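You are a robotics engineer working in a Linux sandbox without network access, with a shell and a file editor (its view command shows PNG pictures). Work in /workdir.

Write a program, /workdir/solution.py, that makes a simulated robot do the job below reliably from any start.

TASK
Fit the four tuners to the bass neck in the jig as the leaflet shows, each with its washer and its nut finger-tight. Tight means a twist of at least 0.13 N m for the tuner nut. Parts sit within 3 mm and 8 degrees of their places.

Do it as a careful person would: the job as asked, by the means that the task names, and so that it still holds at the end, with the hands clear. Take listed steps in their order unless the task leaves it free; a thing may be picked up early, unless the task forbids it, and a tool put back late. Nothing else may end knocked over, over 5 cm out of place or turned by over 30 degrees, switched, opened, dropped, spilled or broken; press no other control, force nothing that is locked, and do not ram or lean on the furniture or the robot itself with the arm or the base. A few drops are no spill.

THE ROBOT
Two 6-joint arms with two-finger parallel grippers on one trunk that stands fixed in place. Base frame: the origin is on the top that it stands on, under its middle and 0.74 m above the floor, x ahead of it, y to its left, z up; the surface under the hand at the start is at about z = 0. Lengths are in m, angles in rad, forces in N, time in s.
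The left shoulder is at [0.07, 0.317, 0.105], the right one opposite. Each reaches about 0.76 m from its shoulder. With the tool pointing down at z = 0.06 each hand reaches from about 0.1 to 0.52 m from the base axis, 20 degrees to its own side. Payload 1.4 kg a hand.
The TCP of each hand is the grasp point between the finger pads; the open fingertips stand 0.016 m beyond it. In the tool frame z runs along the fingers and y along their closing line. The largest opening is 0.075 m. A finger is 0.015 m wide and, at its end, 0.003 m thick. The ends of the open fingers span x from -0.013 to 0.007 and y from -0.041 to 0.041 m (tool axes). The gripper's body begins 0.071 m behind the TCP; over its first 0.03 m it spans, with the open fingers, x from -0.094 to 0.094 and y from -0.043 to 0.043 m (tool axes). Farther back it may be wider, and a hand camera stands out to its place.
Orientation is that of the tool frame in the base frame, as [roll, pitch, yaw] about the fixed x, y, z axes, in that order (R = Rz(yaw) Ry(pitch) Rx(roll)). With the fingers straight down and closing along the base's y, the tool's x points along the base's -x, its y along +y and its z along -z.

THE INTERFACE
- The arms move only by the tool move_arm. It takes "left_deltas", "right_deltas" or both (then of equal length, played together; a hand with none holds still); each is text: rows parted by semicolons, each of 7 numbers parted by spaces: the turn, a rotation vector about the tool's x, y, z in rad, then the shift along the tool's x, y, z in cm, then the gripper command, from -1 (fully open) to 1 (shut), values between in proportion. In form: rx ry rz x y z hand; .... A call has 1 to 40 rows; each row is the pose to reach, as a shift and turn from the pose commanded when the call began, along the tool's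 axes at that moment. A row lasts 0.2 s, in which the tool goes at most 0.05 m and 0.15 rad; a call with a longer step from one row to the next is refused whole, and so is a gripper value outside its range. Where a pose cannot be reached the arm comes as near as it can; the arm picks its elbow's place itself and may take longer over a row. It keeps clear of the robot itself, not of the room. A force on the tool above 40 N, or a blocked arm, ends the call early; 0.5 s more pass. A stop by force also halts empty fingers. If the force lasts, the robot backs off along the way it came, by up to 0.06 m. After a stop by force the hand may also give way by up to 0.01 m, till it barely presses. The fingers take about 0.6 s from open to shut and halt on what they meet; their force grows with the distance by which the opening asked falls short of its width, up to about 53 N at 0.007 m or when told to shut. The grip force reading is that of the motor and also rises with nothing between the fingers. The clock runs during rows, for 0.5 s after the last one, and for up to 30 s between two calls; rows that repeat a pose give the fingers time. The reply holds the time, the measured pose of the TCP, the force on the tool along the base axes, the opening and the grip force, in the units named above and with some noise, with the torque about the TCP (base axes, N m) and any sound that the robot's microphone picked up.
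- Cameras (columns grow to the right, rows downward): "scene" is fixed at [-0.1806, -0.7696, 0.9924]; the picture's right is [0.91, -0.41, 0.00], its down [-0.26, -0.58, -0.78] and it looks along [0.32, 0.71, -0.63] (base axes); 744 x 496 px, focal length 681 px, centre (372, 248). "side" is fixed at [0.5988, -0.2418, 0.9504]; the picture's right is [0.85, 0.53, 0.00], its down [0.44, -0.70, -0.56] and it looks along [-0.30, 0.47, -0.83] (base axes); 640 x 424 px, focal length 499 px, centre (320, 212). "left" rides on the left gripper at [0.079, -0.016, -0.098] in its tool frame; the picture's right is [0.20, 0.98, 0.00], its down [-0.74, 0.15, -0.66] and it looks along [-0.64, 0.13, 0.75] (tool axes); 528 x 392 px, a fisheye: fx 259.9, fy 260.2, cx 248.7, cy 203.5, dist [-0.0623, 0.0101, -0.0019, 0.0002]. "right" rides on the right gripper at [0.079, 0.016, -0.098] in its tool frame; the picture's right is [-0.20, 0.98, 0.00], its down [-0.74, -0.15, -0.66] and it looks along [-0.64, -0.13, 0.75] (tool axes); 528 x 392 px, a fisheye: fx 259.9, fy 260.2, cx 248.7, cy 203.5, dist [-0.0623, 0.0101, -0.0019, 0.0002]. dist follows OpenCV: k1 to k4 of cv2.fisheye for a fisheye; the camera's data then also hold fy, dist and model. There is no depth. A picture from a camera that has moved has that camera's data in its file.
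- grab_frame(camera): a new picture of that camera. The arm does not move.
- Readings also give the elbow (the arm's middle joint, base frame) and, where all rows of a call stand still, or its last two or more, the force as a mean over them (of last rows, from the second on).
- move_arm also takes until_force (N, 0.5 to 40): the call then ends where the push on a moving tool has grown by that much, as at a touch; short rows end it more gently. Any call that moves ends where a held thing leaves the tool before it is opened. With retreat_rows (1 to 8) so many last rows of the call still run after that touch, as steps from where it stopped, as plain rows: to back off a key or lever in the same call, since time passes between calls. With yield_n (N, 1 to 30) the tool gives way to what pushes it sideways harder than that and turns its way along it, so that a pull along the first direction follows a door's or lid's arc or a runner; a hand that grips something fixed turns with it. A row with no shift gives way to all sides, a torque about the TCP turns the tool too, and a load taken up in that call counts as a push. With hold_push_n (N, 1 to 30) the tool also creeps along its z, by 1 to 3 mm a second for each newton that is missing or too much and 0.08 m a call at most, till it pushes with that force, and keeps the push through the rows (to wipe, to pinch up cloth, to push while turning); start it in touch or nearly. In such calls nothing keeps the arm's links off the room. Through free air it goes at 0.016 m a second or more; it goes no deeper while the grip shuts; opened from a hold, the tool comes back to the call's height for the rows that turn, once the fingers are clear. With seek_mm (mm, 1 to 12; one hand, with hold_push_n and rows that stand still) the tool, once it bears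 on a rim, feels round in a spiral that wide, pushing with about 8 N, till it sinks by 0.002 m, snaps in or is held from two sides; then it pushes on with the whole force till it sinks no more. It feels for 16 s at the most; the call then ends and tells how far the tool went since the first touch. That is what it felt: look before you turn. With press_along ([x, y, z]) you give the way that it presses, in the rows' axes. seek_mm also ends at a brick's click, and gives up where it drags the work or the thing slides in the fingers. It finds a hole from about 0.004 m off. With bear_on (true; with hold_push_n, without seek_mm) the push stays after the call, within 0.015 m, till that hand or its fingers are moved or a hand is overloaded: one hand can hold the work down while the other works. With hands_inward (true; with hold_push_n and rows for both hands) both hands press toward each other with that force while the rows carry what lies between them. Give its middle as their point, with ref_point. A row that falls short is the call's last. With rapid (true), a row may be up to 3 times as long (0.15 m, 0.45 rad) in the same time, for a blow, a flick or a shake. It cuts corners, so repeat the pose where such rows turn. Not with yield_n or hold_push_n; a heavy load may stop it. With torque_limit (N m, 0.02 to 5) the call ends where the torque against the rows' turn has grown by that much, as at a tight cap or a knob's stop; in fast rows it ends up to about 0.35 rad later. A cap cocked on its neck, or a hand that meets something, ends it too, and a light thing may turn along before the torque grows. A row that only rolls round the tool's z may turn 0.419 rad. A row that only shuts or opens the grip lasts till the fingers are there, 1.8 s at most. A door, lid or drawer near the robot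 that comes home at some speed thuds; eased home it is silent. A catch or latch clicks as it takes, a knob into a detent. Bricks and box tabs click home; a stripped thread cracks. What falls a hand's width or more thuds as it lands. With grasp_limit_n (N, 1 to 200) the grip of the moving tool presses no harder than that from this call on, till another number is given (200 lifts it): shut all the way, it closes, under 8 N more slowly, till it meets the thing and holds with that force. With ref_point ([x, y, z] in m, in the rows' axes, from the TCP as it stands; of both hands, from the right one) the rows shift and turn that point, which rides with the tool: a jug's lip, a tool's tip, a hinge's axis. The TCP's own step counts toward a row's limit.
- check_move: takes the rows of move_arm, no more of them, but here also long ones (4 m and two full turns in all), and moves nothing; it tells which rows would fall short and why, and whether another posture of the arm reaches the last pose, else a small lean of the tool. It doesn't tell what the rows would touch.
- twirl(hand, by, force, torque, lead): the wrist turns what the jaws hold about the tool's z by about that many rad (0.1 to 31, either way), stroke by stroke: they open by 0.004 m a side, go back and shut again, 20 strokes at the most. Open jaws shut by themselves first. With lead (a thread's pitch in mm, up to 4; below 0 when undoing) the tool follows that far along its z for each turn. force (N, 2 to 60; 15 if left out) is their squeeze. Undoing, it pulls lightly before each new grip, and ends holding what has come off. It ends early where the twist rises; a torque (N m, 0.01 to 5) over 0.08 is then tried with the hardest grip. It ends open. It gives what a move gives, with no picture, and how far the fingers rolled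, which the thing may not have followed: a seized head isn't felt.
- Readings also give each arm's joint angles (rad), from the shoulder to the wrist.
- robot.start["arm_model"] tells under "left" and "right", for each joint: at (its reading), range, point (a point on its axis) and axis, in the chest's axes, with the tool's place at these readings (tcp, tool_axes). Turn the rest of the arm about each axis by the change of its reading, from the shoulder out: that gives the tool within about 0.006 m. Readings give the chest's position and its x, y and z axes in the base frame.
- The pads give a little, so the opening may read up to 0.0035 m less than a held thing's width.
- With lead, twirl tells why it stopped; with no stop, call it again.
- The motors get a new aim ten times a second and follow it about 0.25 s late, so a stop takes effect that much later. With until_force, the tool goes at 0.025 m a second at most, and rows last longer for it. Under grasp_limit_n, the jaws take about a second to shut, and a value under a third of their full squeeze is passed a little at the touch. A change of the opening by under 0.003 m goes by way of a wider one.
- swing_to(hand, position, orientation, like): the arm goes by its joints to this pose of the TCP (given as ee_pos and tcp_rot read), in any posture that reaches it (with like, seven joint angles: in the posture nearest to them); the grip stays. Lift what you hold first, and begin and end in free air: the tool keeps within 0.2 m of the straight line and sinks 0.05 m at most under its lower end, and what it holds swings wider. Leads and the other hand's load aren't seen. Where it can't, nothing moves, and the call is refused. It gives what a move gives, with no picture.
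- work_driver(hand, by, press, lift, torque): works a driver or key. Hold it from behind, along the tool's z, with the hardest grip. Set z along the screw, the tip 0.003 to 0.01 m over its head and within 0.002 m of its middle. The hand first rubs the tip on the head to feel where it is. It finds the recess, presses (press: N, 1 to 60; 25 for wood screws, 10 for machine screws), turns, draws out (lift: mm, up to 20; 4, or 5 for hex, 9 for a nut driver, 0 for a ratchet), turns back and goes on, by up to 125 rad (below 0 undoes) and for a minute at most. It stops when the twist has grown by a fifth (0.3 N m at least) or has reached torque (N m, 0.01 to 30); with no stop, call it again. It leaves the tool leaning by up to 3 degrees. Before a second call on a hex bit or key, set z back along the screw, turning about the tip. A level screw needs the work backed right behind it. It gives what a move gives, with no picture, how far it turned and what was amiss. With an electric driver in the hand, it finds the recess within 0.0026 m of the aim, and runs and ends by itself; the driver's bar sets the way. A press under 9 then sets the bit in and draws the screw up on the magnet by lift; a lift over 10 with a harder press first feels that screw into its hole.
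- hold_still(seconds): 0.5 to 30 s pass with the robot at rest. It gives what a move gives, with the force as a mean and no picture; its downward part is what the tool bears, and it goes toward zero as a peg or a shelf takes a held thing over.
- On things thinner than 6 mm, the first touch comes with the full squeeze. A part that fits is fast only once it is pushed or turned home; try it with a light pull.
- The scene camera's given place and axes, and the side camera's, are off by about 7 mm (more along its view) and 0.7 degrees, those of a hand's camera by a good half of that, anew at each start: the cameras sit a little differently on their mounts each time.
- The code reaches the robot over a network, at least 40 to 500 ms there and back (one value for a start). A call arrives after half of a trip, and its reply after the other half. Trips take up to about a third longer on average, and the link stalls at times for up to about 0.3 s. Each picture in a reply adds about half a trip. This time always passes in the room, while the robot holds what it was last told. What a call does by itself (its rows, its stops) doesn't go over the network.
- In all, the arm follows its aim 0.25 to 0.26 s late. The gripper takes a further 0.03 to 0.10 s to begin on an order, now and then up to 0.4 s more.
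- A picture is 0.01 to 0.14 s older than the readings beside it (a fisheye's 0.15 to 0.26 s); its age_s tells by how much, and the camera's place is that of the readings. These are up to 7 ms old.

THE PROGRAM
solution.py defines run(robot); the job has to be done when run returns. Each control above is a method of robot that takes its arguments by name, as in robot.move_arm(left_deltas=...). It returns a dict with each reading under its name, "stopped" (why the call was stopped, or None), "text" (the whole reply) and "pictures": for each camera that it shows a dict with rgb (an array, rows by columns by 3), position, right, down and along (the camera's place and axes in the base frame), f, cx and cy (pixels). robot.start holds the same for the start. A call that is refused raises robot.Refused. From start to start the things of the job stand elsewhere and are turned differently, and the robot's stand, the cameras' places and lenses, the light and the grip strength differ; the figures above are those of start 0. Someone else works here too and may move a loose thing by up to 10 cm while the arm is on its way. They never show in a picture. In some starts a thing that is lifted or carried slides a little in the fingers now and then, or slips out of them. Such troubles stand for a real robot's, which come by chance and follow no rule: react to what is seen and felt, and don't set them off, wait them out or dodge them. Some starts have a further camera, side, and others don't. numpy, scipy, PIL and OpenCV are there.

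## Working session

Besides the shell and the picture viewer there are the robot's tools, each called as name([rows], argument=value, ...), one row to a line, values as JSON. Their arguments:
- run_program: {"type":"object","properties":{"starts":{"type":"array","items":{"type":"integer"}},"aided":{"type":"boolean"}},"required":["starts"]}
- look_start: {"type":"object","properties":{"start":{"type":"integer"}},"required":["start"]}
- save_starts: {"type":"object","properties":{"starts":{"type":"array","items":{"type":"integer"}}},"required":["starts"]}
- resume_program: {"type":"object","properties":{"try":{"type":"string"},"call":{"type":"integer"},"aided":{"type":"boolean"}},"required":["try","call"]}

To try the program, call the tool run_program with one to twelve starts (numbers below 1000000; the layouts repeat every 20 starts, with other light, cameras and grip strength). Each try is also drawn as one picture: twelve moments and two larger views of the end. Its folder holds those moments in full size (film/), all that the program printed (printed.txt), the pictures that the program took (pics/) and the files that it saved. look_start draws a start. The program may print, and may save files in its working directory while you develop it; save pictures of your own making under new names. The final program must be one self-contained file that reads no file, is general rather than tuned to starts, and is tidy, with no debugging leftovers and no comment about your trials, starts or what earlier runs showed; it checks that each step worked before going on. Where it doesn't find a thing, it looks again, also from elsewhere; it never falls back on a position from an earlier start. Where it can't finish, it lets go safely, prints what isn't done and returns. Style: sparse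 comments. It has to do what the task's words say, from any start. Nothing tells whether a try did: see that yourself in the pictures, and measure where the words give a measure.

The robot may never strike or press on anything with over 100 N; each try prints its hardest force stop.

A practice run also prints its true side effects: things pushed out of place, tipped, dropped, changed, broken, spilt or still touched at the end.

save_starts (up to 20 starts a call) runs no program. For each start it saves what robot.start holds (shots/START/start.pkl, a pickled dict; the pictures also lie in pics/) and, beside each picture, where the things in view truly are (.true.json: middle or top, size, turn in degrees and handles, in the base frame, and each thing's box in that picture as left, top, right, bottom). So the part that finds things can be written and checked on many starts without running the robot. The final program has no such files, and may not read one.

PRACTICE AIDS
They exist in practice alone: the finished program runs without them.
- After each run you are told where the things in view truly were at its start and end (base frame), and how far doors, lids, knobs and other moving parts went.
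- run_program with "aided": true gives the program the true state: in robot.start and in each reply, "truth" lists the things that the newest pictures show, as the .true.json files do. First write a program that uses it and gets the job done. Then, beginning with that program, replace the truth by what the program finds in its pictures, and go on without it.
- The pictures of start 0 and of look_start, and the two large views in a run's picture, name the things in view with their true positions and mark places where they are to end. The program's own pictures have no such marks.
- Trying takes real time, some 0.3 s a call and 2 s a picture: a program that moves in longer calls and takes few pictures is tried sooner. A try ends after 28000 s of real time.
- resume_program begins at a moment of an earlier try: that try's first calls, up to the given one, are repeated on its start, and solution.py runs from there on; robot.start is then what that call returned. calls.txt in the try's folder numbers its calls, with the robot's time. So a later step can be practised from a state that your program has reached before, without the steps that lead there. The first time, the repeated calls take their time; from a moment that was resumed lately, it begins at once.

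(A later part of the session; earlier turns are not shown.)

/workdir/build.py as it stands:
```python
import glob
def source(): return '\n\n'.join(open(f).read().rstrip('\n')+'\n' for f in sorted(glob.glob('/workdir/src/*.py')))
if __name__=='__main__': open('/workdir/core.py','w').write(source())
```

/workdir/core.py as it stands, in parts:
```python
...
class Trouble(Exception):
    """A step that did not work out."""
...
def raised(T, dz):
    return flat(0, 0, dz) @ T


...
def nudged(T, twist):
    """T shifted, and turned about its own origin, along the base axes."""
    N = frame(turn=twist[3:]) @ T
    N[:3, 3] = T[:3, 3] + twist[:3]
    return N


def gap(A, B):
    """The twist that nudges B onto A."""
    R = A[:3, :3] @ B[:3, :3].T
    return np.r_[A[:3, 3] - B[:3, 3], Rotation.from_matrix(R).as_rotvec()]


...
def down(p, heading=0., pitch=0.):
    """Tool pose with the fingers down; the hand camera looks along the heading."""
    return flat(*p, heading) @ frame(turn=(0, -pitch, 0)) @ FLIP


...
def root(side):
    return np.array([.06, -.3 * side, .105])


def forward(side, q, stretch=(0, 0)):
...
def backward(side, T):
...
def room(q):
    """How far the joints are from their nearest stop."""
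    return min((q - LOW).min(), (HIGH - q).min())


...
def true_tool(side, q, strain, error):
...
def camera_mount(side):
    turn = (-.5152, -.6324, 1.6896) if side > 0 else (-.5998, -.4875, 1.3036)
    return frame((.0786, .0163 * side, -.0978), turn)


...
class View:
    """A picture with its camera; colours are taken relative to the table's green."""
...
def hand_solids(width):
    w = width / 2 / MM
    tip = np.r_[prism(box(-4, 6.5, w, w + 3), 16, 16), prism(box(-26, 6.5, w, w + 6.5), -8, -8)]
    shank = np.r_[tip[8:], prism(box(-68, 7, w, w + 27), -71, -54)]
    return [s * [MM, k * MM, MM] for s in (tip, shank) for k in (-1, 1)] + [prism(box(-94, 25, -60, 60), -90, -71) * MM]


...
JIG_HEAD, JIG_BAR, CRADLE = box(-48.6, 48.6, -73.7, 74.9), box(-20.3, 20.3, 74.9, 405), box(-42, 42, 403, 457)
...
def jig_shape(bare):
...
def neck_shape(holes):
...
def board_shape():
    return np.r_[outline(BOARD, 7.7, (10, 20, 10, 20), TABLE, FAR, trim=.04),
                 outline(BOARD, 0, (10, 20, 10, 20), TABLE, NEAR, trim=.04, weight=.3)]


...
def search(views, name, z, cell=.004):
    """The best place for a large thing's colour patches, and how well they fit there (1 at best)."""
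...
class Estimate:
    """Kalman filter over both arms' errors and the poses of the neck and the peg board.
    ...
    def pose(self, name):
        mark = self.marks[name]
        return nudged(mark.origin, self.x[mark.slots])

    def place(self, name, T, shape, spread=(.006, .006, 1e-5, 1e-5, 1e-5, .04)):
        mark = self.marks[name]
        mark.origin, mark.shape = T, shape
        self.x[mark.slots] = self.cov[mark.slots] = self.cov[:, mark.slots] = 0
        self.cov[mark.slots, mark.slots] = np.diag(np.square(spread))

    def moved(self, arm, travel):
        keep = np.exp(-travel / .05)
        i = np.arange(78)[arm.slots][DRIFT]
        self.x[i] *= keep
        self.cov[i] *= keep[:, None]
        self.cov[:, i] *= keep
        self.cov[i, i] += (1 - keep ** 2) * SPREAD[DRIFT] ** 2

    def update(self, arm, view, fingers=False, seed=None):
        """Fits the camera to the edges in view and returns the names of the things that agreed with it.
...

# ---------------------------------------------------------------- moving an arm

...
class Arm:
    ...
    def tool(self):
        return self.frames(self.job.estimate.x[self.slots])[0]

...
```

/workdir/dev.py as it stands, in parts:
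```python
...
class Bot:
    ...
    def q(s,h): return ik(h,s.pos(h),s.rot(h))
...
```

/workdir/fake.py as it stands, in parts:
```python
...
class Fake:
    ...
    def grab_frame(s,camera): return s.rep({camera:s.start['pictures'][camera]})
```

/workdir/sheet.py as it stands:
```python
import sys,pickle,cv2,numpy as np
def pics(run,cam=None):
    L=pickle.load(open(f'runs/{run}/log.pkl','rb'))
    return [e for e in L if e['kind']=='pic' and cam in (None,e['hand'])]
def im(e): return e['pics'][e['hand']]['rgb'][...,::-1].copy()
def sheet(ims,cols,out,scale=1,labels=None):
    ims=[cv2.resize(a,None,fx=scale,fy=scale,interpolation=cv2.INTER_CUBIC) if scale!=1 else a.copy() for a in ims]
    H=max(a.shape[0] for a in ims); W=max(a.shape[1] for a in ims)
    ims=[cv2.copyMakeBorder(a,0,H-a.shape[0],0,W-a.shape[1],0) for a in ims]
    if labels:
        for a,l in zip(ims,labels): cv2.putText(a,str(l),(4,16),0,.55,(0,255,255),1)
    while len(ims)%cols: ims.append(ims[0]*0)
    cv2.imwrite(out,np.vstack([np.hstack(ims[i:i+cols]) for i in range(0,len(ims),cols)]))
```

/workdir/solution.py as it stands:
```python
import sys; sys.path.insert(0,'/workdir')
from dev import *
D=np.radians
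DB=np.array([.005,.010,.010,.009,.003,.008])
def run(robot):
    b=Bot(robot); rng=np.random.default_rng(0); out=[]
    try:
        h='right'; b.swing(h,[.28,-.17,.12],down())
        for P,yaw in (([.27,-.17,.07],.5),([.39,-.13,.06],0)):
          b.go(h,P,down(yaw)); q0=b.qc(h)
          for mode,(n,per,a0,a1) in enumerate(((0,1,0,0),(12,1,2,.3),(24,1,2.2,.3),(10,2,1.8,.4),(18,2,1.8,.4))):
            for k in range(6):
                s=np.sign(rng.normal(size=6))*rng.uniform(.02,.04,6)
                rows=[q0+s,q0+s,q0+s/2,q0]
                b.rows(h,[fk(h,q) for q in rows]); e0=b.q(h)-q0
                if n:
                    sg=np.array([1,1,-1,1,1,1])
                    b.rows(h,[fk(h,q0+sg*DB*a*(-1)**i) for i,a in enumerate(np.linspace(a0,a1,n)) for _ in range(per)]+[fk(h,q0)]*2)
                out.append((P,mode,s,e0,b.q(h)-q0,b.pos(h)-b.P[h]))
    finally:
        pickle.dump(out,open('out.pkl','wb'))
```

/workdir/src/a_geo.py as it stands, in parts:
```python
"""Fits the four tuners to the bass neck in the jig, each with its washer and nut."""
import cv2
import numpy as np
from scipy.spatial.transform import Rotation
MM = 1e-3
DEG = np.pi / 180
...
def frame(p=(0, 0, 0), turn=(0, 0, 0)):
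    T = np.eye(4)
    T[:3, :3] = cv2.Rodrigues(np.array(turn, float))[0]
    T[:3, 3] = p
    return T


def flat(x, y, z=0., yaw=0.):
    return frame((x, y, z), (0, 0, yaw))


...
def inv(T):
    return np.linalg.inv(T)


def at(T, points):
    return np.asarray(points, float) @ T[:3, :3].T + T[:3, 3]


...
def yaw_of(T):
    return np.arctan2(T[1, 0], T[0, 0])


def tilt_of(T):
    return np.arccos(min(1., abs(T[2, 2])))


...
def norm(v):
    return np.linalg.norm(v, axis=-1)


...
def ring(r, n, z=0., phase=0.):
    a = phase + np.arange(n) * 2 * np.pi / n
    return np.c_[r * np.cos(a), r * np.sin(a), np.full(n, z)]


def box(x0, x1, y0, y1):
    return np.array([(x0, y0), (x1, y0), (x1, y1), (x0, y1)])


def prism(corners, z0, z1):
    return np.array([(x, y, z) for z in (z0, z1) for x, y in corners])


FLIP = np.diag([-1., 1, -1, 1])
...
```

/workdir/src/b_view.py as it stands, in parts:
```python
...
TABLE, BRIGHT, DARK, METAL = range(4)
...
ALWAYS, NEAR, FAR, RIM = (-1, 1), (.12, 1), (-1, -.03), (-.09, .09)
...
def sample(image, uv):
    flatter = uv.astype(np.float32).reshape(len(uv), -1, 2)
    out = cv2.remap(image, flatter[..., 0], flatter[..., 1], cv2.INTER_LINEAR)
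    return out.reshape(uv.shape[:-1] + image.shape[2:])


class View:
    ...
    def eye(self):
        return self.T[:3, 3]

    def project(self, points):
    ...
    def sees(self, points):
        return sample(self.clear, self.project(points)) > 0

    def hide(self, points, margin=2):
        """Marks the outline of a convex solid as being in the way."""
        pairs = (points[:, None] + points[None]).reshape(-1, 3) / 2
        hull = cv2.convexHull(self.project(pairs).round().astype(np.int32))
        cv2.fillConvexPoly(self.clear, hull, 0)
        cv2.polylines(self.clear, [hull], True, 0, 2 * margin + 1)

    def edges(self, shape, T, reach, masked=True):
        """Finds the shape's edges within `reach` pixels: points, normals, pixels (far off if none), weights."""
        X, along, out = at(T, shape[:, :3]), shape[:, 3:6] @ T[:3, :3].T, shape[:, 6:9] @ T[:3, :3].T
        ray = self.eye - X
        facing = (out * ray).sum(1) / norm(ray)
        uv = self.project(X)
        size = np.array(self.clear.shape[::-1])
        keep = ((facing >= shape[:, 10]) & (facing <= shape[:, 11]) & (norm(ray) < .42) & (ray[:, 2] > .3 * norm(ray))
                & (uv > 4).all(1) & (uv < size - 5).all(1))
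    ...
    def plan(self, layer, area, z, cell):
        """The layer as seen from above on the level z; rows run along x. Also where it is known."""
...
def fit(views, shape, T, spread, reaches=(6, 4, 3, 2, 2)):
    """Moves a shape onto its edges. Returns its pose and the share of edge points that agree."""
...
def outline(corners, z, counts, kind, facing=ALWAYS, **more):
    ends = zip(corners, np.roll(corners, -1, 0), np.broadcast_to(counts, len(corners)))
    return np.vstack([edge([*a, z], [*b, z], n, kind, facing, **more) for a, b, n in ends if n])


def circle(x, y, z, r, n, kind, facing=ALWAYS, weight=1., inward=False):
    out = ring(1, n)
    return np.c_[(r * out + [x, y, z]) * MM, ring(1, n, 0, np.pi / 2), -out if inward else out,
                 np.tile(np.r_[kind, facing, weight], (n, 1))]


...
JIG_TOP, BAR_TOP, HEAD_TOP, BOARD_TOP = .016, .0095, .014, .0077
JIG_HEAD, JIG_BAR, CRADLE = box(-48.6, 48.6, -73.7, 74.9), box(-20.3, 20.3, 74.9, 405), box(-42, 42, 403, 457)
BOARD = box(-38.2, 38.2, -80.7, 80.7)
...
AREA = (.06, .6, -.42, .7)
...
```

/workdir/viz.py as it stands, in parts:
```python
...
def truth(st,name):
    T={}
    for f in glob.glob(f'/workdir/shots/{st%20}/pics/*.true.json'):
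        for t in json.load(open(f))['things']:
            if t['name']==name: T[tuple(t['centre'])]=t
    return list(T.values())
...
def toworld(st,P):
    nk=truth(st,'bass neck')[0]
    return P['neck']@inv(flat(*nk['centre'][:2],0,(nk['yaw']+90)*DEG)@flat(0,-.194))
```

```bash
cd /workdir
python - <<'E'
s=open('/workdir/src/b_view.py').read()
s=s.replace('''    def edges(self, shape, T, reach, masked=True):''','''    def without(self, solids):
        view = copy.copy(self)
        view.clear = self.clear.copy()
        for solid in solids:
            if (self.eye[2] - solid[:, 2]).min() > .01:
                view.hide(solid)
        return view

    def edges(self, shape, T, reach, masked=True):''')
open('/workdir/src/b_view.py','w').write(s)
s=open('/workdir/src/a_geo.py').read()
s=s.replace('import cv2\n','import copy\n\nimport cv2\n',1)
open('/workdir/src/a_geo.py','w').write(s)
E
cat > src/b_wparts.py <<'E'
# ---------------------------------------------------------------- the small parts (mm)
# A part's origin is the middle of its underside; a tuner's is under its post, with x along the key.

def upward(corners, z, hole=0., cell=3.5):
    """Points spread over a level face: place, normal, area."""
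    corners = np.array(corners, np.float32)
    grid = np.mgrid[-60:60:cell, -60:60:cell].reshape(2, -1).T
    return np.array([(x * MM, y * MM, z * MM, 0, 0, 1, cell ** 2) for x, y in grid
                     if cv2.pointPolygonTest(corners, (x, y), True) > .8 and np.hypot(x, y) > hole])


def band(r, n, z, normal, area, phase=0.):
    return np.c_[ring(r, n, z, phase) * MM, np.broadcast_to(normal, (n, 3)), np.full(n, area / n)]


def polygon(r, n):
    return ring(r, n)[:, :2]


class Tuner:
    name, width, height, grip, turns = 'tuner', .0135, .054, .021, np.arange(0, 360, 10) * DEG
    housing = box(-12.2, 12.2, -16.8, 12.5)
    paddle = np.array([(32, -17.1), (44.3, -25), (53.1, -19), (53.1, -3), (44.3, 3), (32, -4.9)])
    solids = [prism(housing, 0, 11), prism(np.r_[paddle[1:5], [(12, -8.4), (12, -13.6)]], 2, 9.5),
              prism(polygon(7.3, 8), 11, 54)]
    shape = np.r_[outline(housing, 10.5, 9, METAL, (-1, .05)),
                  outline(box(-11.8, 11.8, -16.4, 12.1), 10.5, 9, METAL, (.25, 1), weight=.4),
                  outline(paddle, 9.3, (5, 4, 5, 4, 5, 0), METAL, (-1, .05), trim=.15),
                  outline(paddle, 9.3, (5, 4, 5, 4, 5, 0), METAL, (.25, 1), trim=.15, weight=.4),
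                  circle(0, 0, 53.4, 4.7, 12, METAL, (-1, 0))]
    faces = np.r_[upward(housing, 10.5, 8), upward(paddle, 9.3), upward(box(13, 32, -13.6, -8.4), 8)]
    guesses = [flat(0, 0, 0, yaw) @ flat(-.0425, .011) for yaw in np.arange(0, 360, 7.5) * DEG]


class Washer:
    name, width, height, grip, turns = 'washer', .025, .002, -.003, np.arange(0, 360, 10) * DEG
    solids = [prism(polygon(12.8, 12), 0, 2)]
    shape = np.r_[circle(0, 0, 2, 12.5, 28, METAL), circle(0, 0, 2, 7.7, 16, METAL, NEAR, .5, True)]
    faces = np.r_[band(9, 12, 2, (0, 0, 1), 135), band(11.3, 12, 2, (0, 0, 1), 165, .26)]
    guesses = [np.eye(4)]


class Nut:
    name, width, height, grip, turns = 'nut', .019, .007, .0012, np.arange(0, 360, 60) * DEG
    solids = [prism(polygon(11, 6), 0, 7)]
    shape = np.r_[outline(polygon(10.9, 6), 7, 5, METAL, trim=.12), circle(0, 0, 7, 7.1, 18, METAL, inward=True)]
    faces = np.vstack([band(r, 6, z, (0, 0, z / 3.5 - 1), 40, phase * DEG)
                       for z in (0, 7) for r, phase in ((9.3, 0), (8.3, 15), (8.3, 30), (8.3, 45))]
                      + [band(9.9, 6, z, ring(1, 6, 0, 30 * DEG), 115, phase * DEG)
                         for z in (2, 5) for phase in (15, 45)])
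    guesses = [flat(0, 0, 0, yaw) for yaw in np.arange(0, 60, 10) * DEG] + [
        flat(0, 0, .009, way * DEG) @ frame(turn=(0, tilt * DEG, 0)) @ flat(0, 0, -.0035, spin * DEG)
        for tilt in (30, 45, 60, 90) for way in range(0, 360, 20) for spin in (0, 30)]


class Part:
    def __init__(self, kind, T):
        self.kind, self.T = kind, T

    def solids(self):
        return [at(self.T, solid * MM) for solid in self.kind.solids]

    @property
    def middle(self):
        return at(self.T, (0, 0, self.kind.height / 2))


def shine(views, kind, poses):
    """For each pose, the bright metal (mm2) that it explains less what it wrongly expects, and all it expects."""
    X = kind.faces[:, :3] @ poses[:, :3, :3].transpose(0, 2, 1) + poses[:, None, :3, 3]
    normal = kind.faces[:, 3:6] @ poses[:, :3, :3].transpose(0, 2, 1)
    gain = total = 0
    for view in views:
        ray = view.eye - poses[0, :3, 3]
        facing = normal @ ray / norm(ray)
        mirrors_sky = 2 * facing * normal[..., 2] - ray[2] / norm(ray) > 0
        uv = view.project(X)
        area = kind.faces[:, 6] * np.maximum(facing, 0) * mirrors_sky * sample(view.clear, uv)
        gain, total = gain + (area * (2 * sample(view.metal, uv) - 1)).sum(1), total + area.sum(1)
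    return gain / len(views), total / len(views)


def nearest(views, p, count):
    views = [view for view in views if norm(view.eye - p) < .4 and view.eye[2] - p[2] > .55 * norm(view.eye - p)
             and view.sees(p + ring(.012, 8)).mean() > .8]
    return sorted(views, key=lambda view: norm(view.eye - p) ** 2 / (view.eye[2] - p[2]))[:count]


def glints(views, cell=.002):
    """Places where a patch of bright metal stands alone, the clearest first."""
    total = count = 0
    for view in views:
        metal, known = (layer.astype(np.float32) for layer in view.plan(view.metal, AREA, .011, cell))
        inner, outer = (cv2.GaussianBlur(metal * known, (0, 0), r / cell) for r in (.007, .016))
        total, count = total + (inner - outer) * known, count + known
    mean = (total / np.maximum(count, 1)).astype(np.float32)
    i, j = np.nonzero((mean > .07) & (mean == cv2.dilate(mean, np.ones((9, 9)))))
    return np.c_[AREA[0] + i * cell, AREA[2] + j * cell, 0 * i + .011][np.argsort(-mean[i, j])]


def refit(views, part, shift=.003, reaches=(4, 3, 2, 2)):
    """The part's pose from its edges, as it lies; None if they do not agree."""
    lying = tilt_of(part.T) > .1
    spread = (shift, shift, .001, .15, .15, .15) if lying else (shift, shift, 1e-5, 1e-5, 1e-5, .1)
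    if part.kind is Tuner:
        views = [view.without([at(part.T, prism(polygon(6, 8), 11, 46) * MM)]) for view in views]
    T, agreement = fit(views, part.kind.shape, part.T, spread, reaches)
    gain, total = shine(views, part.kind, T[None])
    return T if agreement > (.3 if lying else .45) and gain[0] > .3 * total[0] > 0 else None


def recognise(views, spot, kinds, floor):
    """The part that best explains a glint, or None. `floor` gives the height of the ground at a place."""
    views, found = nearest(views, spot, 3), []
    for kind in kinds if views else ():
        poses, reach = np.array(kind.guesses), .006
        origin = flat(*spot[:2], floor(spot, kind))
        poses = origin @ poses
        for step in (.003, .001):
            shifts = np.mgrid[-reach:reach + 1e-6:step, -reach:reach + 1e-6:step].reshape(2, -1).T
            poses = np.repeat(poses, len(shifts), 0)
            poses[:, :2, 3] += np.tile(shifts, (len(poses) // len(shifts), 1))
            gain, total = shine(views, kind, poses)
            gain *= np.where(poses[:, 2, 2] > .99, 1, .75)
            order = np.argsort(-gain)[:12]
            poses, reach = poses[order], .002
        if gain[order[0]] > max(40, .25 * total[order[0]]):
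            found.append((gain[order[0]], Part(kind, poses[0])))
    for gain, part in sorted(found, key=lambda pair: -pair[0]):
        part.T = refit(views, part)
        if part.T is not None:
            part.gain = gain
            return part
E
python build.py && cat > tmp/det.py <<'E'
import sys,time; sys.path.insert(0,'/workdir')
from viz import *
np.set_printoptions(precision=1,suppress=True,linewidth=170)
def inside(T,c,p): return cv2.pointPolygonTest(np.array(c,'f4'),tuple(map(float,at(inv(T),p)[:2]*1000)),True)>0
for st in (7,15,6,17,16):
    V,P=views(st); C=toworld(st,P)
    def floor(p,kind):
        if kind is Tuner: return 0
        if inside(P['board'],BOARD,p): return .0147 if kind is Washer else BOARD_TOP
        if inside(P['jig'],JIG_HEAD,p): return JIG_TOP
        return BAR_TOP if inside(P['jig'],JIG_BAR,p) else 0
    S=[]
    for h,y in (('right',-.17),('right',-.02),('left',.12),('left',.3)):
        S.append(min([v for v in V if v.hand==h and v not in S],key=lambda v:norm(v.eye-[.15,y,.24])+.1*abs(yaw_of(v.tool@FLIP))))
    print(st,[(v.eye*100).round().tolist() for v in S]); t=time.time()
    G=glints(S); parts=[]
    for kinds in ([Tuner],[Washer,Nut]):
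      for g in G:
        if any(cv2.pointPolygonTest(cv2.convexHull(np.vstack(p.solids())[:,:2].astype('f4')),tuple(map(float,g[:2])),True)>-.004 for p in parts): continue
        p=recognise([v.without([s for q in parts for s in q.solids()]) for v in S],g,kinds,floor)
        if p: parts.append(p)
    print(len(G),round(time.time()-t,1))
    for kind,name in ((Tuner,'bass tuner'),(Washer,'tuner washer'),(Nut,'tuner nut')):
        L=[p for p in parts if p.kind is kind]; out=[]
        for tr in truth(st,name):
            c=at(C,tr['centre']); mid=lambda p: at(p.T,(.0205,-.006,.027)) if kind is Tuner else p.middle
            p=min(L,key=lambda p:norm(mid(p)-c),default=None)
            if p is None or norm(mid(p)-c)>.012: out.append(f'MISS{c*1000} t{tr["tilt"]}'); continue
            L.remove(p); out.append(f'{(mid(p)-c)*1000} t{tilt_of(p.T)/DEG:.0f}/{tr["tilt"]} g{p.gain:.0f}')
        print('  ',kind.name,*out,*[f'FALSE{p.middle*1000} t{tilt_of(p.T)/DEG:.0f} g{p.gain:.0f}' for p in L])
E
python tmp/det.py
```

```text
7 [[20.0, -14.0, 22.0], [20.0, -13.0, 20.0], [16.0, 17.0, 19.0], [22.0, 28.0, 18.0]]
64 2.9
   tuner MISS[445.1 382.9  27. ] t0 [-0.5  0.5  0. ] t0/0 g714 [-0.7 -1.6  0. ] t0/0 g469 [-0.7  0.6  0. ] t0/0 g393 FALSE[483.9 381.9  27. ] t0 g93 FALSE[  73.9 -310.2   27. ] t0 g436
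   washer [-1.4 -1.6 -0.3] t0/0 g129 [-1.8 -2.1 -0.3] t0/0 g136 [-1.8 -2.4 -0.3] t0/0 g171 [-1.9 -3.1 -0.3] t0/0 g215
   nut [-2.  -0.4 -1. ] t0/0 g132 [-1.7 -0.1 -1. ] t0/0 g139 MISS[377.  -97.6   4. ] t0 [-2.7 -3.4 -0.5] t0/0 g110 FALSE[ 308.6 -386.2    9.3] t61 g95 FALSE[ 488.7 -116.5    9.4] t83 g90 FALSE[ 211.4 -178.3   25.2] t86 g56 FALSE[ 215.1 -126.    25.2] t85 g57
15 [[20.0, -16.0, 21.0], [27.0, -4.0, 23.0], [14.0, 13.0, 19.0], [19.0, 25.0, 18.0]]
83 3.7
   tuner MISS[357.4 344.7  27. ] t0 [-2.1 -0.8  0. ] t0/0 g527 [-2.3 -2.2 -0. ] t0/0 g551 [-1.6 -2.6  0. ] t0/0 g575 FALSE[551.8 182.1  27. ] t0 g428
   washer [-1.7 -2.7 -0.3] t0/0 g178 [-1.4 -3.2 -0.3] t0/0 g210 [-1.2 -3.8 -0.3] t0/0 g196 [-1.  -4.3 -0.3] t0/0 g253 FALSE[ 347.3 -164.9    1. ] t0 g137
   nut [-3.8 -0.8 -0.5] t0/0 g121 MISS[ 345.4 -158.3    4. ] t0 [-2.8 -2.8 -1. ] t0/0 g128 [-1.5 -5.1 -0.5] t0/0 g148 FALSE[ 321.3 -406.9    9. ] t60 g92 FALSE[498.5  -1.1   9.1] t90 g92 FALSE[479.3 -87.4   8.4] t81 g94 FALSE[490.6 108.3   9.3] t53 g97 FALSE[496.5 -56.3   8.9] t89 g89 FALSE[488.1 135.9   8.9] t61 g95
6 [[20.0, -15.0, 22.0], [27.0, -3.0, 23.0], [13.0, 14.0, 19.0], [17.0, 26.0, 18.0]]
81 4.2
   tuner MISS[381.1 373.1  27. ] t0 [-3.6 -1.7 -0. ] t0/0 g588 [-3.3 -2.4 -0. ] t0/0 g414 [-2.2 -3.3 -0. ] t0/0 g591 FALSE[425.5 399.4  27. ] t0 g111 FALSE[336.5 -63.6  27. ] t0 g361
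   washer [-1.1 -4.3 -0.3] t0/0 g232 [-0.9 -4.8 -0.3] t0/0 g201 MISS[334.8 -58.3  16. ] t0 MISS[335.9 -98.3  16. ] t0 FALSE[499.8 201.5   1. ] t0 g106
   nut [-1.3 -6.4 -0.2] t30/35 g62 [-1.5 -6.7 -1. ] t0/0 g123 [-3.  -3.7 -1. ] t0/0 g131 [-2.5 -5.9 -0.5] t0/0 g66 FALSE[ 208.8 -141.2   25.1] t89 g57 FALSE[469.3 134.5   8.9] t59 g78 FALSE[ 328.9 -385.8    9. ] t60 g94 FALSE[ 329.7 -416.7    8.8] t64 g67
17 [[21.0, -15.0, 22.0], [28.0, -4.0, 24.0], [13.0, 13.0, 19.0], [17.0, 26.0, 18.0]]
75 4.1
   tuner MISS[504.7 360.   27. ] t0 [-3.2 -0.1 -0. ] t0/0 g568 [-1.6 -1.8 -0. ] t0/0 g411 [-0.5 -3.  -0. ] t0/0 g505
   washer [-1.3 -3.4 -0.3] t0/0 g180 [-1.2 -3.7 -0.3] t0/0 g212 [-1.1 -4.3 -0.3] t0/0 g199 [-1.1 -4.8 -0.3] t0/0 g254
   nut [-2.7 -1.7 -1. ] t0/0 g131 [-0.9 -5.3 -0.5] t0/0 g126 [-2.4 -5.7 -0.5] t0/0 g71 [ 1.4 -9.4 -0.2] t63/37 g62 FALSE[495.9 -64.    8.6] t83 g94 FALSE[462.3 223.7   8.7] t44 g79 FALSE[ 337.4 -393.7    9. ] t60 g92
16 [[19.0, -18.0, 22.0], [26.0, -6.0, 24.0], [15.0, 12.0, 18.0], [20.0, 24.0, 18.0]]
81 4.5
   tuner [-0.9  0.  -0. ] t0/0 g405 [-1.6 -0.8 -0. ] t0/0 g527 [-1.8 -2.2 -0. ] t0/0 g564 MISS[532.  300.8  27. ] t0
   washer [-1.2 -2.9 -0.3] t0/0 g175 [-1.2 -3.5 -0.3] t0/0 g211 [-1.2 -4.  -0.3] t0/0 g196 [-1.1 -4.6 -0.3] t0/0 g248 FALSE[496.  161.5   1. ] t0 g95
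   nut [-1.8 -4.6 -0.5] t0/180 g117 [-2.6  0.3 -0.5] t0/0 g122 [-1.  -5.3 -0.5] t0/0 g147 [-2.3 -4.7 -0.5] t0/0 g100 FALSE[ 209.7 -167.    24.8] t86 g57 FALSE[ 321.3 -411.9    8.9] t63 g89 FALSE[471.8 152.9   8.6] t46 g80 FALSE[ 501.2 -131.9    9.4] t85 g89 FALSE[489.2  97.9   9.1] t24 g50
```

```bash
cd /workdir && cat > tmp/ml.py <<'E'
import sys,time; sys.path.insert(0,'/workdir')
from viz import *
ims=[]
for st in (15,6):
    V,P=views(st); S=[]
    for h,y in (('right',-.17),('left',.12),('left',.3)):
        v=min([v for v in V if v.hand==h and v not in S],key=lambda v:norm(v.eye-[.15,y,.24])+.1*abs(yaw_of(v.tool@FLIP))); S.append(v)
    ims+=[v.rgb[...,::-1] for v in S]+[(np.dstack([v.metal,v.metal*.6+v.table*.4,v.metal*.6+.4*v.wood])*255*(.5+.5*v.clear[...,None])).astype('u1') for v in S]
sheet(ims,3,'v/a.png')
E
python tmp/ml.py
```

```text
(no output)
```

View /workdir/v/a.png

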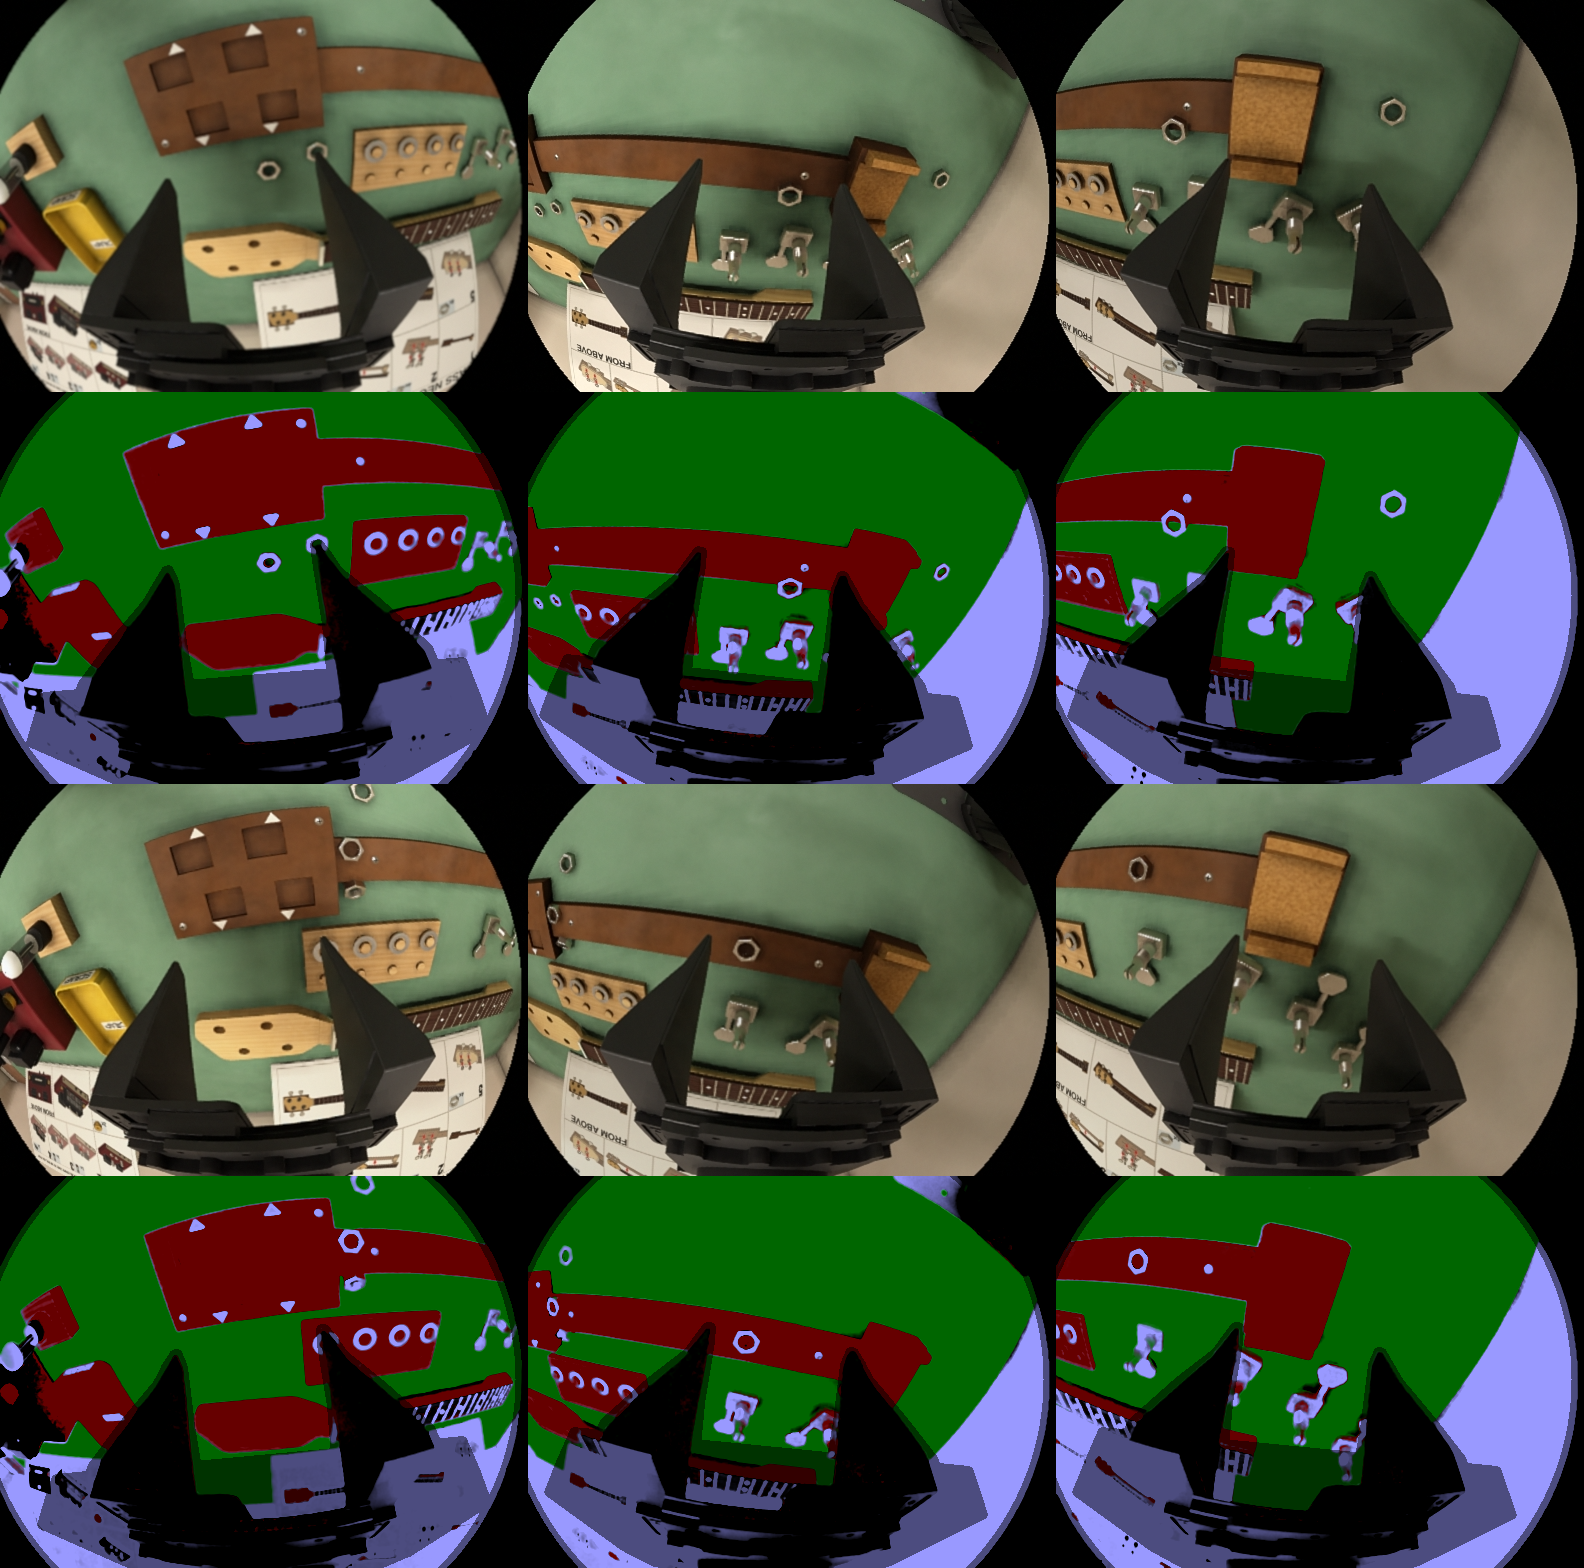

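```bash
cd /workdir && python - <<'E'
s=open('/workdir/src/c_arm.py').read()
s=s[:s.index('# ---------------------------------------------------------------- moving an arm')].rstrip('\n')+'\n'
open('/workdir/src/c_arm.py','w').write(s)
E
git init -q 2>/dev/null; mv src/c_arm.py src/c_estimate.py
cat > src/d_arm.py <<'E'
# ---------------------------------------------------------------- moving an arm

FRICTION = np.array([5, 10, 8, 6, 5, 6.5]) * MM
STIFFNESS = np.array([80, 80, 80, 10, 10, 10.])
SHAKE = np.array([5, 10, -10, 9, 3, 8]) * MM
OPEN, TIP = .075, np.array([0, 0, .016])


class Stopped(Trouble):
    """The robot ended a move early."""


def paced(side, way, pace):
    """Rows of joint aims along the waypoints, easing in and out."""
    dense = np.vstack([np.linspace(a, b, 8, endpoint=False) for a, b in zip(way, way[1:])] + [way[-1]])
    poses = [forward(side, q) for q in dense]
    steps = np.array([gap(B, A) for A, B in zip(poses, poses[1:])])
    clock = np.r_[0, np.cumsum(np.maximum(norm(steps[:, :3]) / .04, norm(steps[:, 3:]) / .13) + 1e-9)] / pace
    n = int(clock[-1]) + 3
    speed = np.minimum(np.minimum(np.arange(1, n + 1), np.arange(n, 0, -1)), 2.5)
    times = np.cumsum(speed) / speed.sum() * clock[-1]
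    return list(np.array([np.interp(times, clock, joint) for joint in dense.T]).T)


class Arm:
    def __init__(self, job, name):
        self.job, self.name = job, name
        self.side = 1 if name == 'right' else -1
        self.slots = slice(0, 30) if name == 'right' else slice(30, 60)
        self.q = None
        self.note(job.robot.start)
        self.aim, self.opening, self.home = self.q.copy(), OPEN, self.reading[:3, 3]
        self.droop = np.array([0, 2, 1.5, 0, 0, 0]) * MM
        self.offsets = []
        self.part = self.hold = None

    def note(self, reply):
        self.reading = frame(reply[self.name + '_ee_pos'],
                             Rotation.from_euler('xyz', reply[self.name + '_tcp_rot']).as_rotvec())
        q, self.q = self.q, backward(self.side, self.reading)
        if q is not None:
            self.job.estimate.moved(self, np.maximum(abs(self.q - q) - .002, 0))
        self.width = reply[self.name + '_width']
        self.force = np.array(reply.get(self.name + '_mean force', reply[self.name + '_force']))

    def frames(self, error):
        tool = true_tool(self.side, self.q, self.aim - self.q, error)
        return tool, tool @ frame(error[:3], error[3:6]) @ camera_mount(self.side)

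    @property
    def tool(self):
        return self.frames(self.job.estimate.x[self.slots])[0]

    def joints(self, T):
        """The joint readings at which the tool truly stands at T."""
        aim = T
        for _ in range(3):
            true = true_tool(self.side, backward(self.side, aim), np.zeros(6), self.job.estimate.x[self.slots])
            aim = nudged(aim, gap(T, true))
        return backward(self.side, aim)

    def leaned(self, T, margin=.05):
        """T, leaned outward as far as the wrist needs."""
        out = T[:3, 3] - root(self.side)
        axis = np.array([out[1], -out[0], 0]) / norm(out[:2])
        for lean in np.arange(0, 1, .04):
            leaning = nudged(T, np.r_[0, 0, 0, axis * lean])
            if room(self.joints(leaning)) > margin:
                return leaning
        raise Trouble('a place is out of reach')

    def outward(self, p):
        return np.arctan2(*(p[:2] - root(self.side)[:2])[::-1])

    def give(self, q, force):
        """How far the aim must lead the joints for the tool to push with this force."""
        T = forward(self.side, q)
        rates = np.array([forward(self.side, q + step)[:3, 3] - T[:3, 3] for step in np.eye(6) * 1e-6]) * 1e6
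        return rates @ force / STIFFNESS

    def play(self, path, **options):
        for first in range(0, len(path), 40):
            rows, base = path[first:first + 40], inv(forward(self.side, self.aim))
            steps = [gap(base @ forward(self.side, q), np.eye(4)) for q in rows]
            text = ';'.join(' '.join(f'{x:.5f}' for x in (*s[3:], *100 * s[:3], 1 - 2 * self.opening / OPEN))
                            for s in steps)
            reply = self.job.call('move_arm', **{self.name + '_deltas': text}, **options)
            self.aim = rows[-1]
            if reply['stopped'] or 'out of reach' in reply['text']:
                self.aim = self.q.copy()
                raise Stopped(f"the {self.name} arm stopped: {reply['stopped'] or 'out of reach'}")

    def grip(self, opening):
        self.opening = opening
        self.play([self.aim])

    def follow(self, poses, pace=1.):
        """Goes through the poses; the last aim leads each joint by its friction."""
        way = [self.q] + [self.joints(T) for T in poses]
        lead = FRICTION * np.tanh((way[-1] - way[-2]) / .004)
        way = [self.aim] + [q + lead - self.droop for q in way[1:]]
        self.play(paced(self.side, way, pace) + [way[-1]])

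    def line(self, T, pace=.4):
        start = self.tool
        twist = gap(T, start)
        n = int(norm(twist[:3]) / .015) + 1
        self.follow([nudged(start, twist * (i + 1) / n) for i in range(n)], pace)

    def shake(self, aim, size=1., rows=12):
        """A fading tremble about an aim, which frees the joints from their friction."""
        tremble = [aim + SHAKE * size * s * (-1) ** i for i, s in enumerate(np.linspace(2, .3, rows))]
        self.play(paced(self.side, [self.aim, aim], .4)[1:-1] + tremble + [aim] * 2)

    def settle(self, T, within=.0007, point=TIP):
        for _ in range(3):
            goal = self.joints(T)
            self.shake(goal - self.droop)
            self.droop += .4 * np.clip(self.q - goal, -.01, .01)
            if norm((at(self.tool, point) - at(T, point)) * [1, 1, .6]) < within:
                break

    def take(self, picture):
        view = View(picture)
        seen = view.T @ inv(camera_mount(self.side))
        self.offsets.append(self.reading[:3, 3] - seen[:3, 3])
        self.q = backward(self.side, frame(np.median(self.offsets, 0)) @ seen)
        view.T = self.frames(self.job.estimate.x[self.slots])[1]
        return view

    def solids(self):
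        return [at(self.tool, solid) for solid in hand_solids(self.width)]
E
cat > src/e_job.py <<'E'
# ---------------------------------------------------------------- the bench

SOLIDS = {'jig': [prism(JIG_HEAD, 0, 16), prism(JIG_BAR, 0, 9.5), prism(CRADLE, 0, 42)],
          'board': [prism(BOARD, 0, 7.7)] + [prism(polygon(6.5, 8) + (s * u, v), 7.7, 20 if s > 0 else 16)
                                             for u, v in PEGS for s in (1, -1)],
          'neck': [prism([(-15, -70), (15, -70), (43.5, -47), (43.5, 58), (21, 98), (-21, 98), (-43.5, 58),
                          (-43.5, -47)], 0, 14), prism([(-21, 80), (21, 80), (28, 458), (-28, 458)], 0, 31)]}


class Bench:
    """The robot's two arms and what they have seen."""

    def __init__(self, robot):
        self.robot, self.estimate = robot, Estimate()
        self.arms = self.right, self.left = Arm(self, 'right'), Arm(self, 'left')
        self.parts, self.views = [], []

    def call(self, name, **arguments):
        reply = getattr(self.robot, name)(**arguments)
        for arm in self.arms:
            arm.note(reply)
            if arm.part:
                arm.part.T = arm.tool @ arm.hold
        return reply

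    def picture(self, arm):
        return arm.take(self.robot.grab_frame(camera=arm.name)['pictures'][arm.name])

    def look(self, arm, view=None, seed=None):
        view = (view or self.picture(arm)).without(arm.solids())
        masked = view.without([solid for part in self.parts for solid in part.solids()])
        view.agreed = self.estimate.update(arm, masked, seed=seed)
        view.T, view.missed = masked.T, masked.missed
        return view

    def other(self, arm):
        return self.left if arm is self.right else self.right

    def rise(self, arm, p, heading, level=.2):
        """Moves a hand to a place high over everything."""
        start = arm.tool
        arm.follow([arm.leaned(raised(start, max(0, min(level, p[2]) - start[2, 3]))), arm.leaned(down(p, heading))])

    def park(self, arm):
        p = np.r_[min(arm.home[0], .33), arm.home[1], .2]
        if norm(arm.tool[:3, 3] - p) > .03:
            self.rise(arm, p, 0)

    def find_jig(self, arm, places):
        """Looks from one place after another until the arm's camera is fitted to the jig."""
        for x, y in places:
            p = np.array([x, y, .17])
            self.rise(arm, p, arm.outward(p) / 2)
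            view = self.picture(arm)
            self.estimate.update(arm, view, fingers=True)
            T, score = search([view.without(arm.solids())], 'jig', .012)
            print(arm.name, 'jig', T[:2, 3].round(3), round(score, 2))
            if score < .35:
                continue
            if arm is self.right:
                self.estimate.place('jig', T, jig_shape(True), [1e-5] * 6)
            view = self.look(arm, view, seed=T)
            if 'jig' in view.agreed:
                return view
        raise Trouble('the jig is not to be seen')

    def tour(self, arm, places):
        arm.opening = .004
        views = []
        for u, v, heading in places:
            p = at(self.estimate.pose('jig'), (u, v, .16))
            p[0] = max(p[0], .19)
            self.rise(arm, p, heading * DEG)
            views.append(self.look(arm))
            print(arm.name, views[-1].agreed, views[-1].missed)
        return views

    def get_bearings(self):
        for arm in self.arms:
            self.estimate.update(arm, arm.take(self.robot.start['pictures'][arm.name]), fingers=True)
            arm.follow([arm.leaned(raised(arm.tool, .21 - arm.tool[2, 3]))])
        self.park(self.left)
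        self.find_jig(self.right, [(.26, -.1), (.26, 0), (.2, -.2), (.33, -.15)])
        self.views = self.tour(self.right, [(0, 0, 0), (.12, .02, 0), (.06, .13, 20)])
        for name, z, shape in (('neck', .02, neck_shape(True)), ('board', .008, board_shape())):
            T, score = search(self.views, name, z)
            T, agreement = fit(self.views, shape, T, (.006, .006, 1e-5, 1e-5, 1e-5, .04), (10, 8, 6, 4, 3, 2, 2))
            print(name, T[:2, 3].round(3), round(score, 2), round(agreement, 2))
            self.estimate.place(name, T, shape, (.002, .002, 1e-5, 1e-5, 1e-5, .01))
        self.views += self.tour(self.right, [(-.05, .13, 0)])
        self.park(self.right)
        jig = self.estimate.pose('jig')
        self.views.append(self.find_jig(self.left, [at(jig, (u, v, 0))[:2] for u, v in ((0, .12), (.03, .07), (-.04, .1))]))
        self.views += self.tour(self.left, [(.08, .22, -20), (-.06, .3, 0), (.09, .37, 0), (-.05, .47, 0), (.12, .5, 0)])


def run(robot):
    bench = Bench(robot)
    bench.get_bearings()
    return bench
E
cat > tap.py <<'E'
"""dev only: records every robot call; replays them offline"""
import pickle,os,sys,time,traceback
class Tap:
    def __init__(s,robot):
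        s._r=robot; s.start=robot.start; s.Refused=robot.Refused; s._f=open('tap.pkl','wb'); s.n=0; s.t=robot.start.get('time_s'); s._put('start',{},robot.start)
    def _put(s,name,kw,r): pickle.dump((name,kw,r),s._f); s._f.flush()
    def __getattr__(s,name):
        def f(**kw):
            try: r=getattr(s._r,name)(**kw)
            except s.Refused as e: s._put(name,kw,str(e)); raise
            s.n+=1; s.t=r.get('time_s',s.t); s._put(name,kw,r); return r
        return f
def load(run):
    f=open(f'/workdir/runs/{run}/tap.pkl','rb')
    while True:
        try: yield pickle.load(f)
        except EOFError: return
class End(BaseException): pass
class Replay:
    class Refused(Exception): pass
    def __init__(s,run): s._g=load(run); s.start=next(s._g)[2]; s.n=0; s.t=s.start.get('time_s')
    def __getattr__(s,name):
        def f(**kw):
            e=next(s._g,None)
            if e is None or e[0]!=name: raise End(f'{s.n} {name} {e and e[0]}')
            if isinstance(e[2],str): raise s.Refused(e[2])
            s.n+=1; s.t=e[2].get('time_s',s.t); return e[2]
        return f
E
cat > build.py <<'E'
import glob,sys
def source(): return '\n\n'.join(open(f).read().rstrip('\n')+'\n' for f in sorted(glob.glob('/workdir/src/*.py')))
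DEV='''

import sys, traceback
sys.path.insert(0, '/workdir')
import tap
_run, _log, _say = run, None, print
np.set_printoptions(precision=1, suppress=True, linewidth=170, legacy='1.25')
def print(*a, **k):
    _say(f'[{_tap.n} {_tap.t:.0f}]', *a, file=_log, flush=True)
def run(robot):
    global _tap, _log
    _tap, _log = tap.Tap(robot), open('log.txt', 'w')
    try:
        _run(_tap)
        print('END')
    except Exception:
        print(traceback.format_exc())
'''
if __name__=='__main__':
    open('/workdir/core.py','w').write(source())
    if 'dev' in sys.argv: open('/workdir/solution.py','w').write(source()+DEV)
E
python build.py dev && python - <<'E'
from core import *
import pickle
# dry run of the motion code with a perfect fake arm
class F:
    Refused=Exception
    def __init__(s): s.start=pickle.load(open('shots/0/start.pkl','rb')); s.r=dict(s.start,stopped=None,text='')
    def move_arm(s,**k):
        for h in('left','right'):
            if h+'_deltas' in k:
                T=frame(s.r[h+'_ee_pos'],Rotation.from_euler('xyz',s.r[h+'_tcp_rot']).as_rotvec()); R=np.array([r.split() for r in k[h+'_deltas'].split(';')],float); P=[T]+[T@frame(r[3:6]/100,r[:3]) for r in R]
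                d=np.array([gap(b,a) for a,b in zip(P,P[1:])]); print(h,len(R),norm(d[:,:3]).max().round(3),norm(d[:,3:]).max().round(3),P[-1][:3,3].round(3))
                s.r[h+'_ee_pos']=P[-1][:3,3]; s.r[h+'_tcp_rot']=Rotation.from_matrix(P[-1][:3,:3]).as_euler('xyz')
        return s.r
b=Bench(F())
for arm in b.arms: arm.follow([arm.leaned(raised(arm.tool, .21 - arm.tool[2, 3]))])
b.park(b.left); b.rise(b.right,np.array([.26,-.1,.17]),.4); b.right.line(raised(b.right.tool,-.05)); b.right.settle(b.right.tool); b.rise(b.left,np.array([.19,.3,.16]),0)
E
```

```text
right 6 0.026 0.075 [ 0.396 -0.295  0.22 ]
left 6 0.03 0.064 [0.16  0.538 0.218]
right 10 0.034 0.065 [ 0.26  -0.099  0.175]
right 7 0.011 0.002 [ 0.26  -0.099  0.124]
right 15 0.005 0.038 [ 0.26  -0.099  0.125]
left 10 0.035 0.032 [0.188 0.298 0.162]
```

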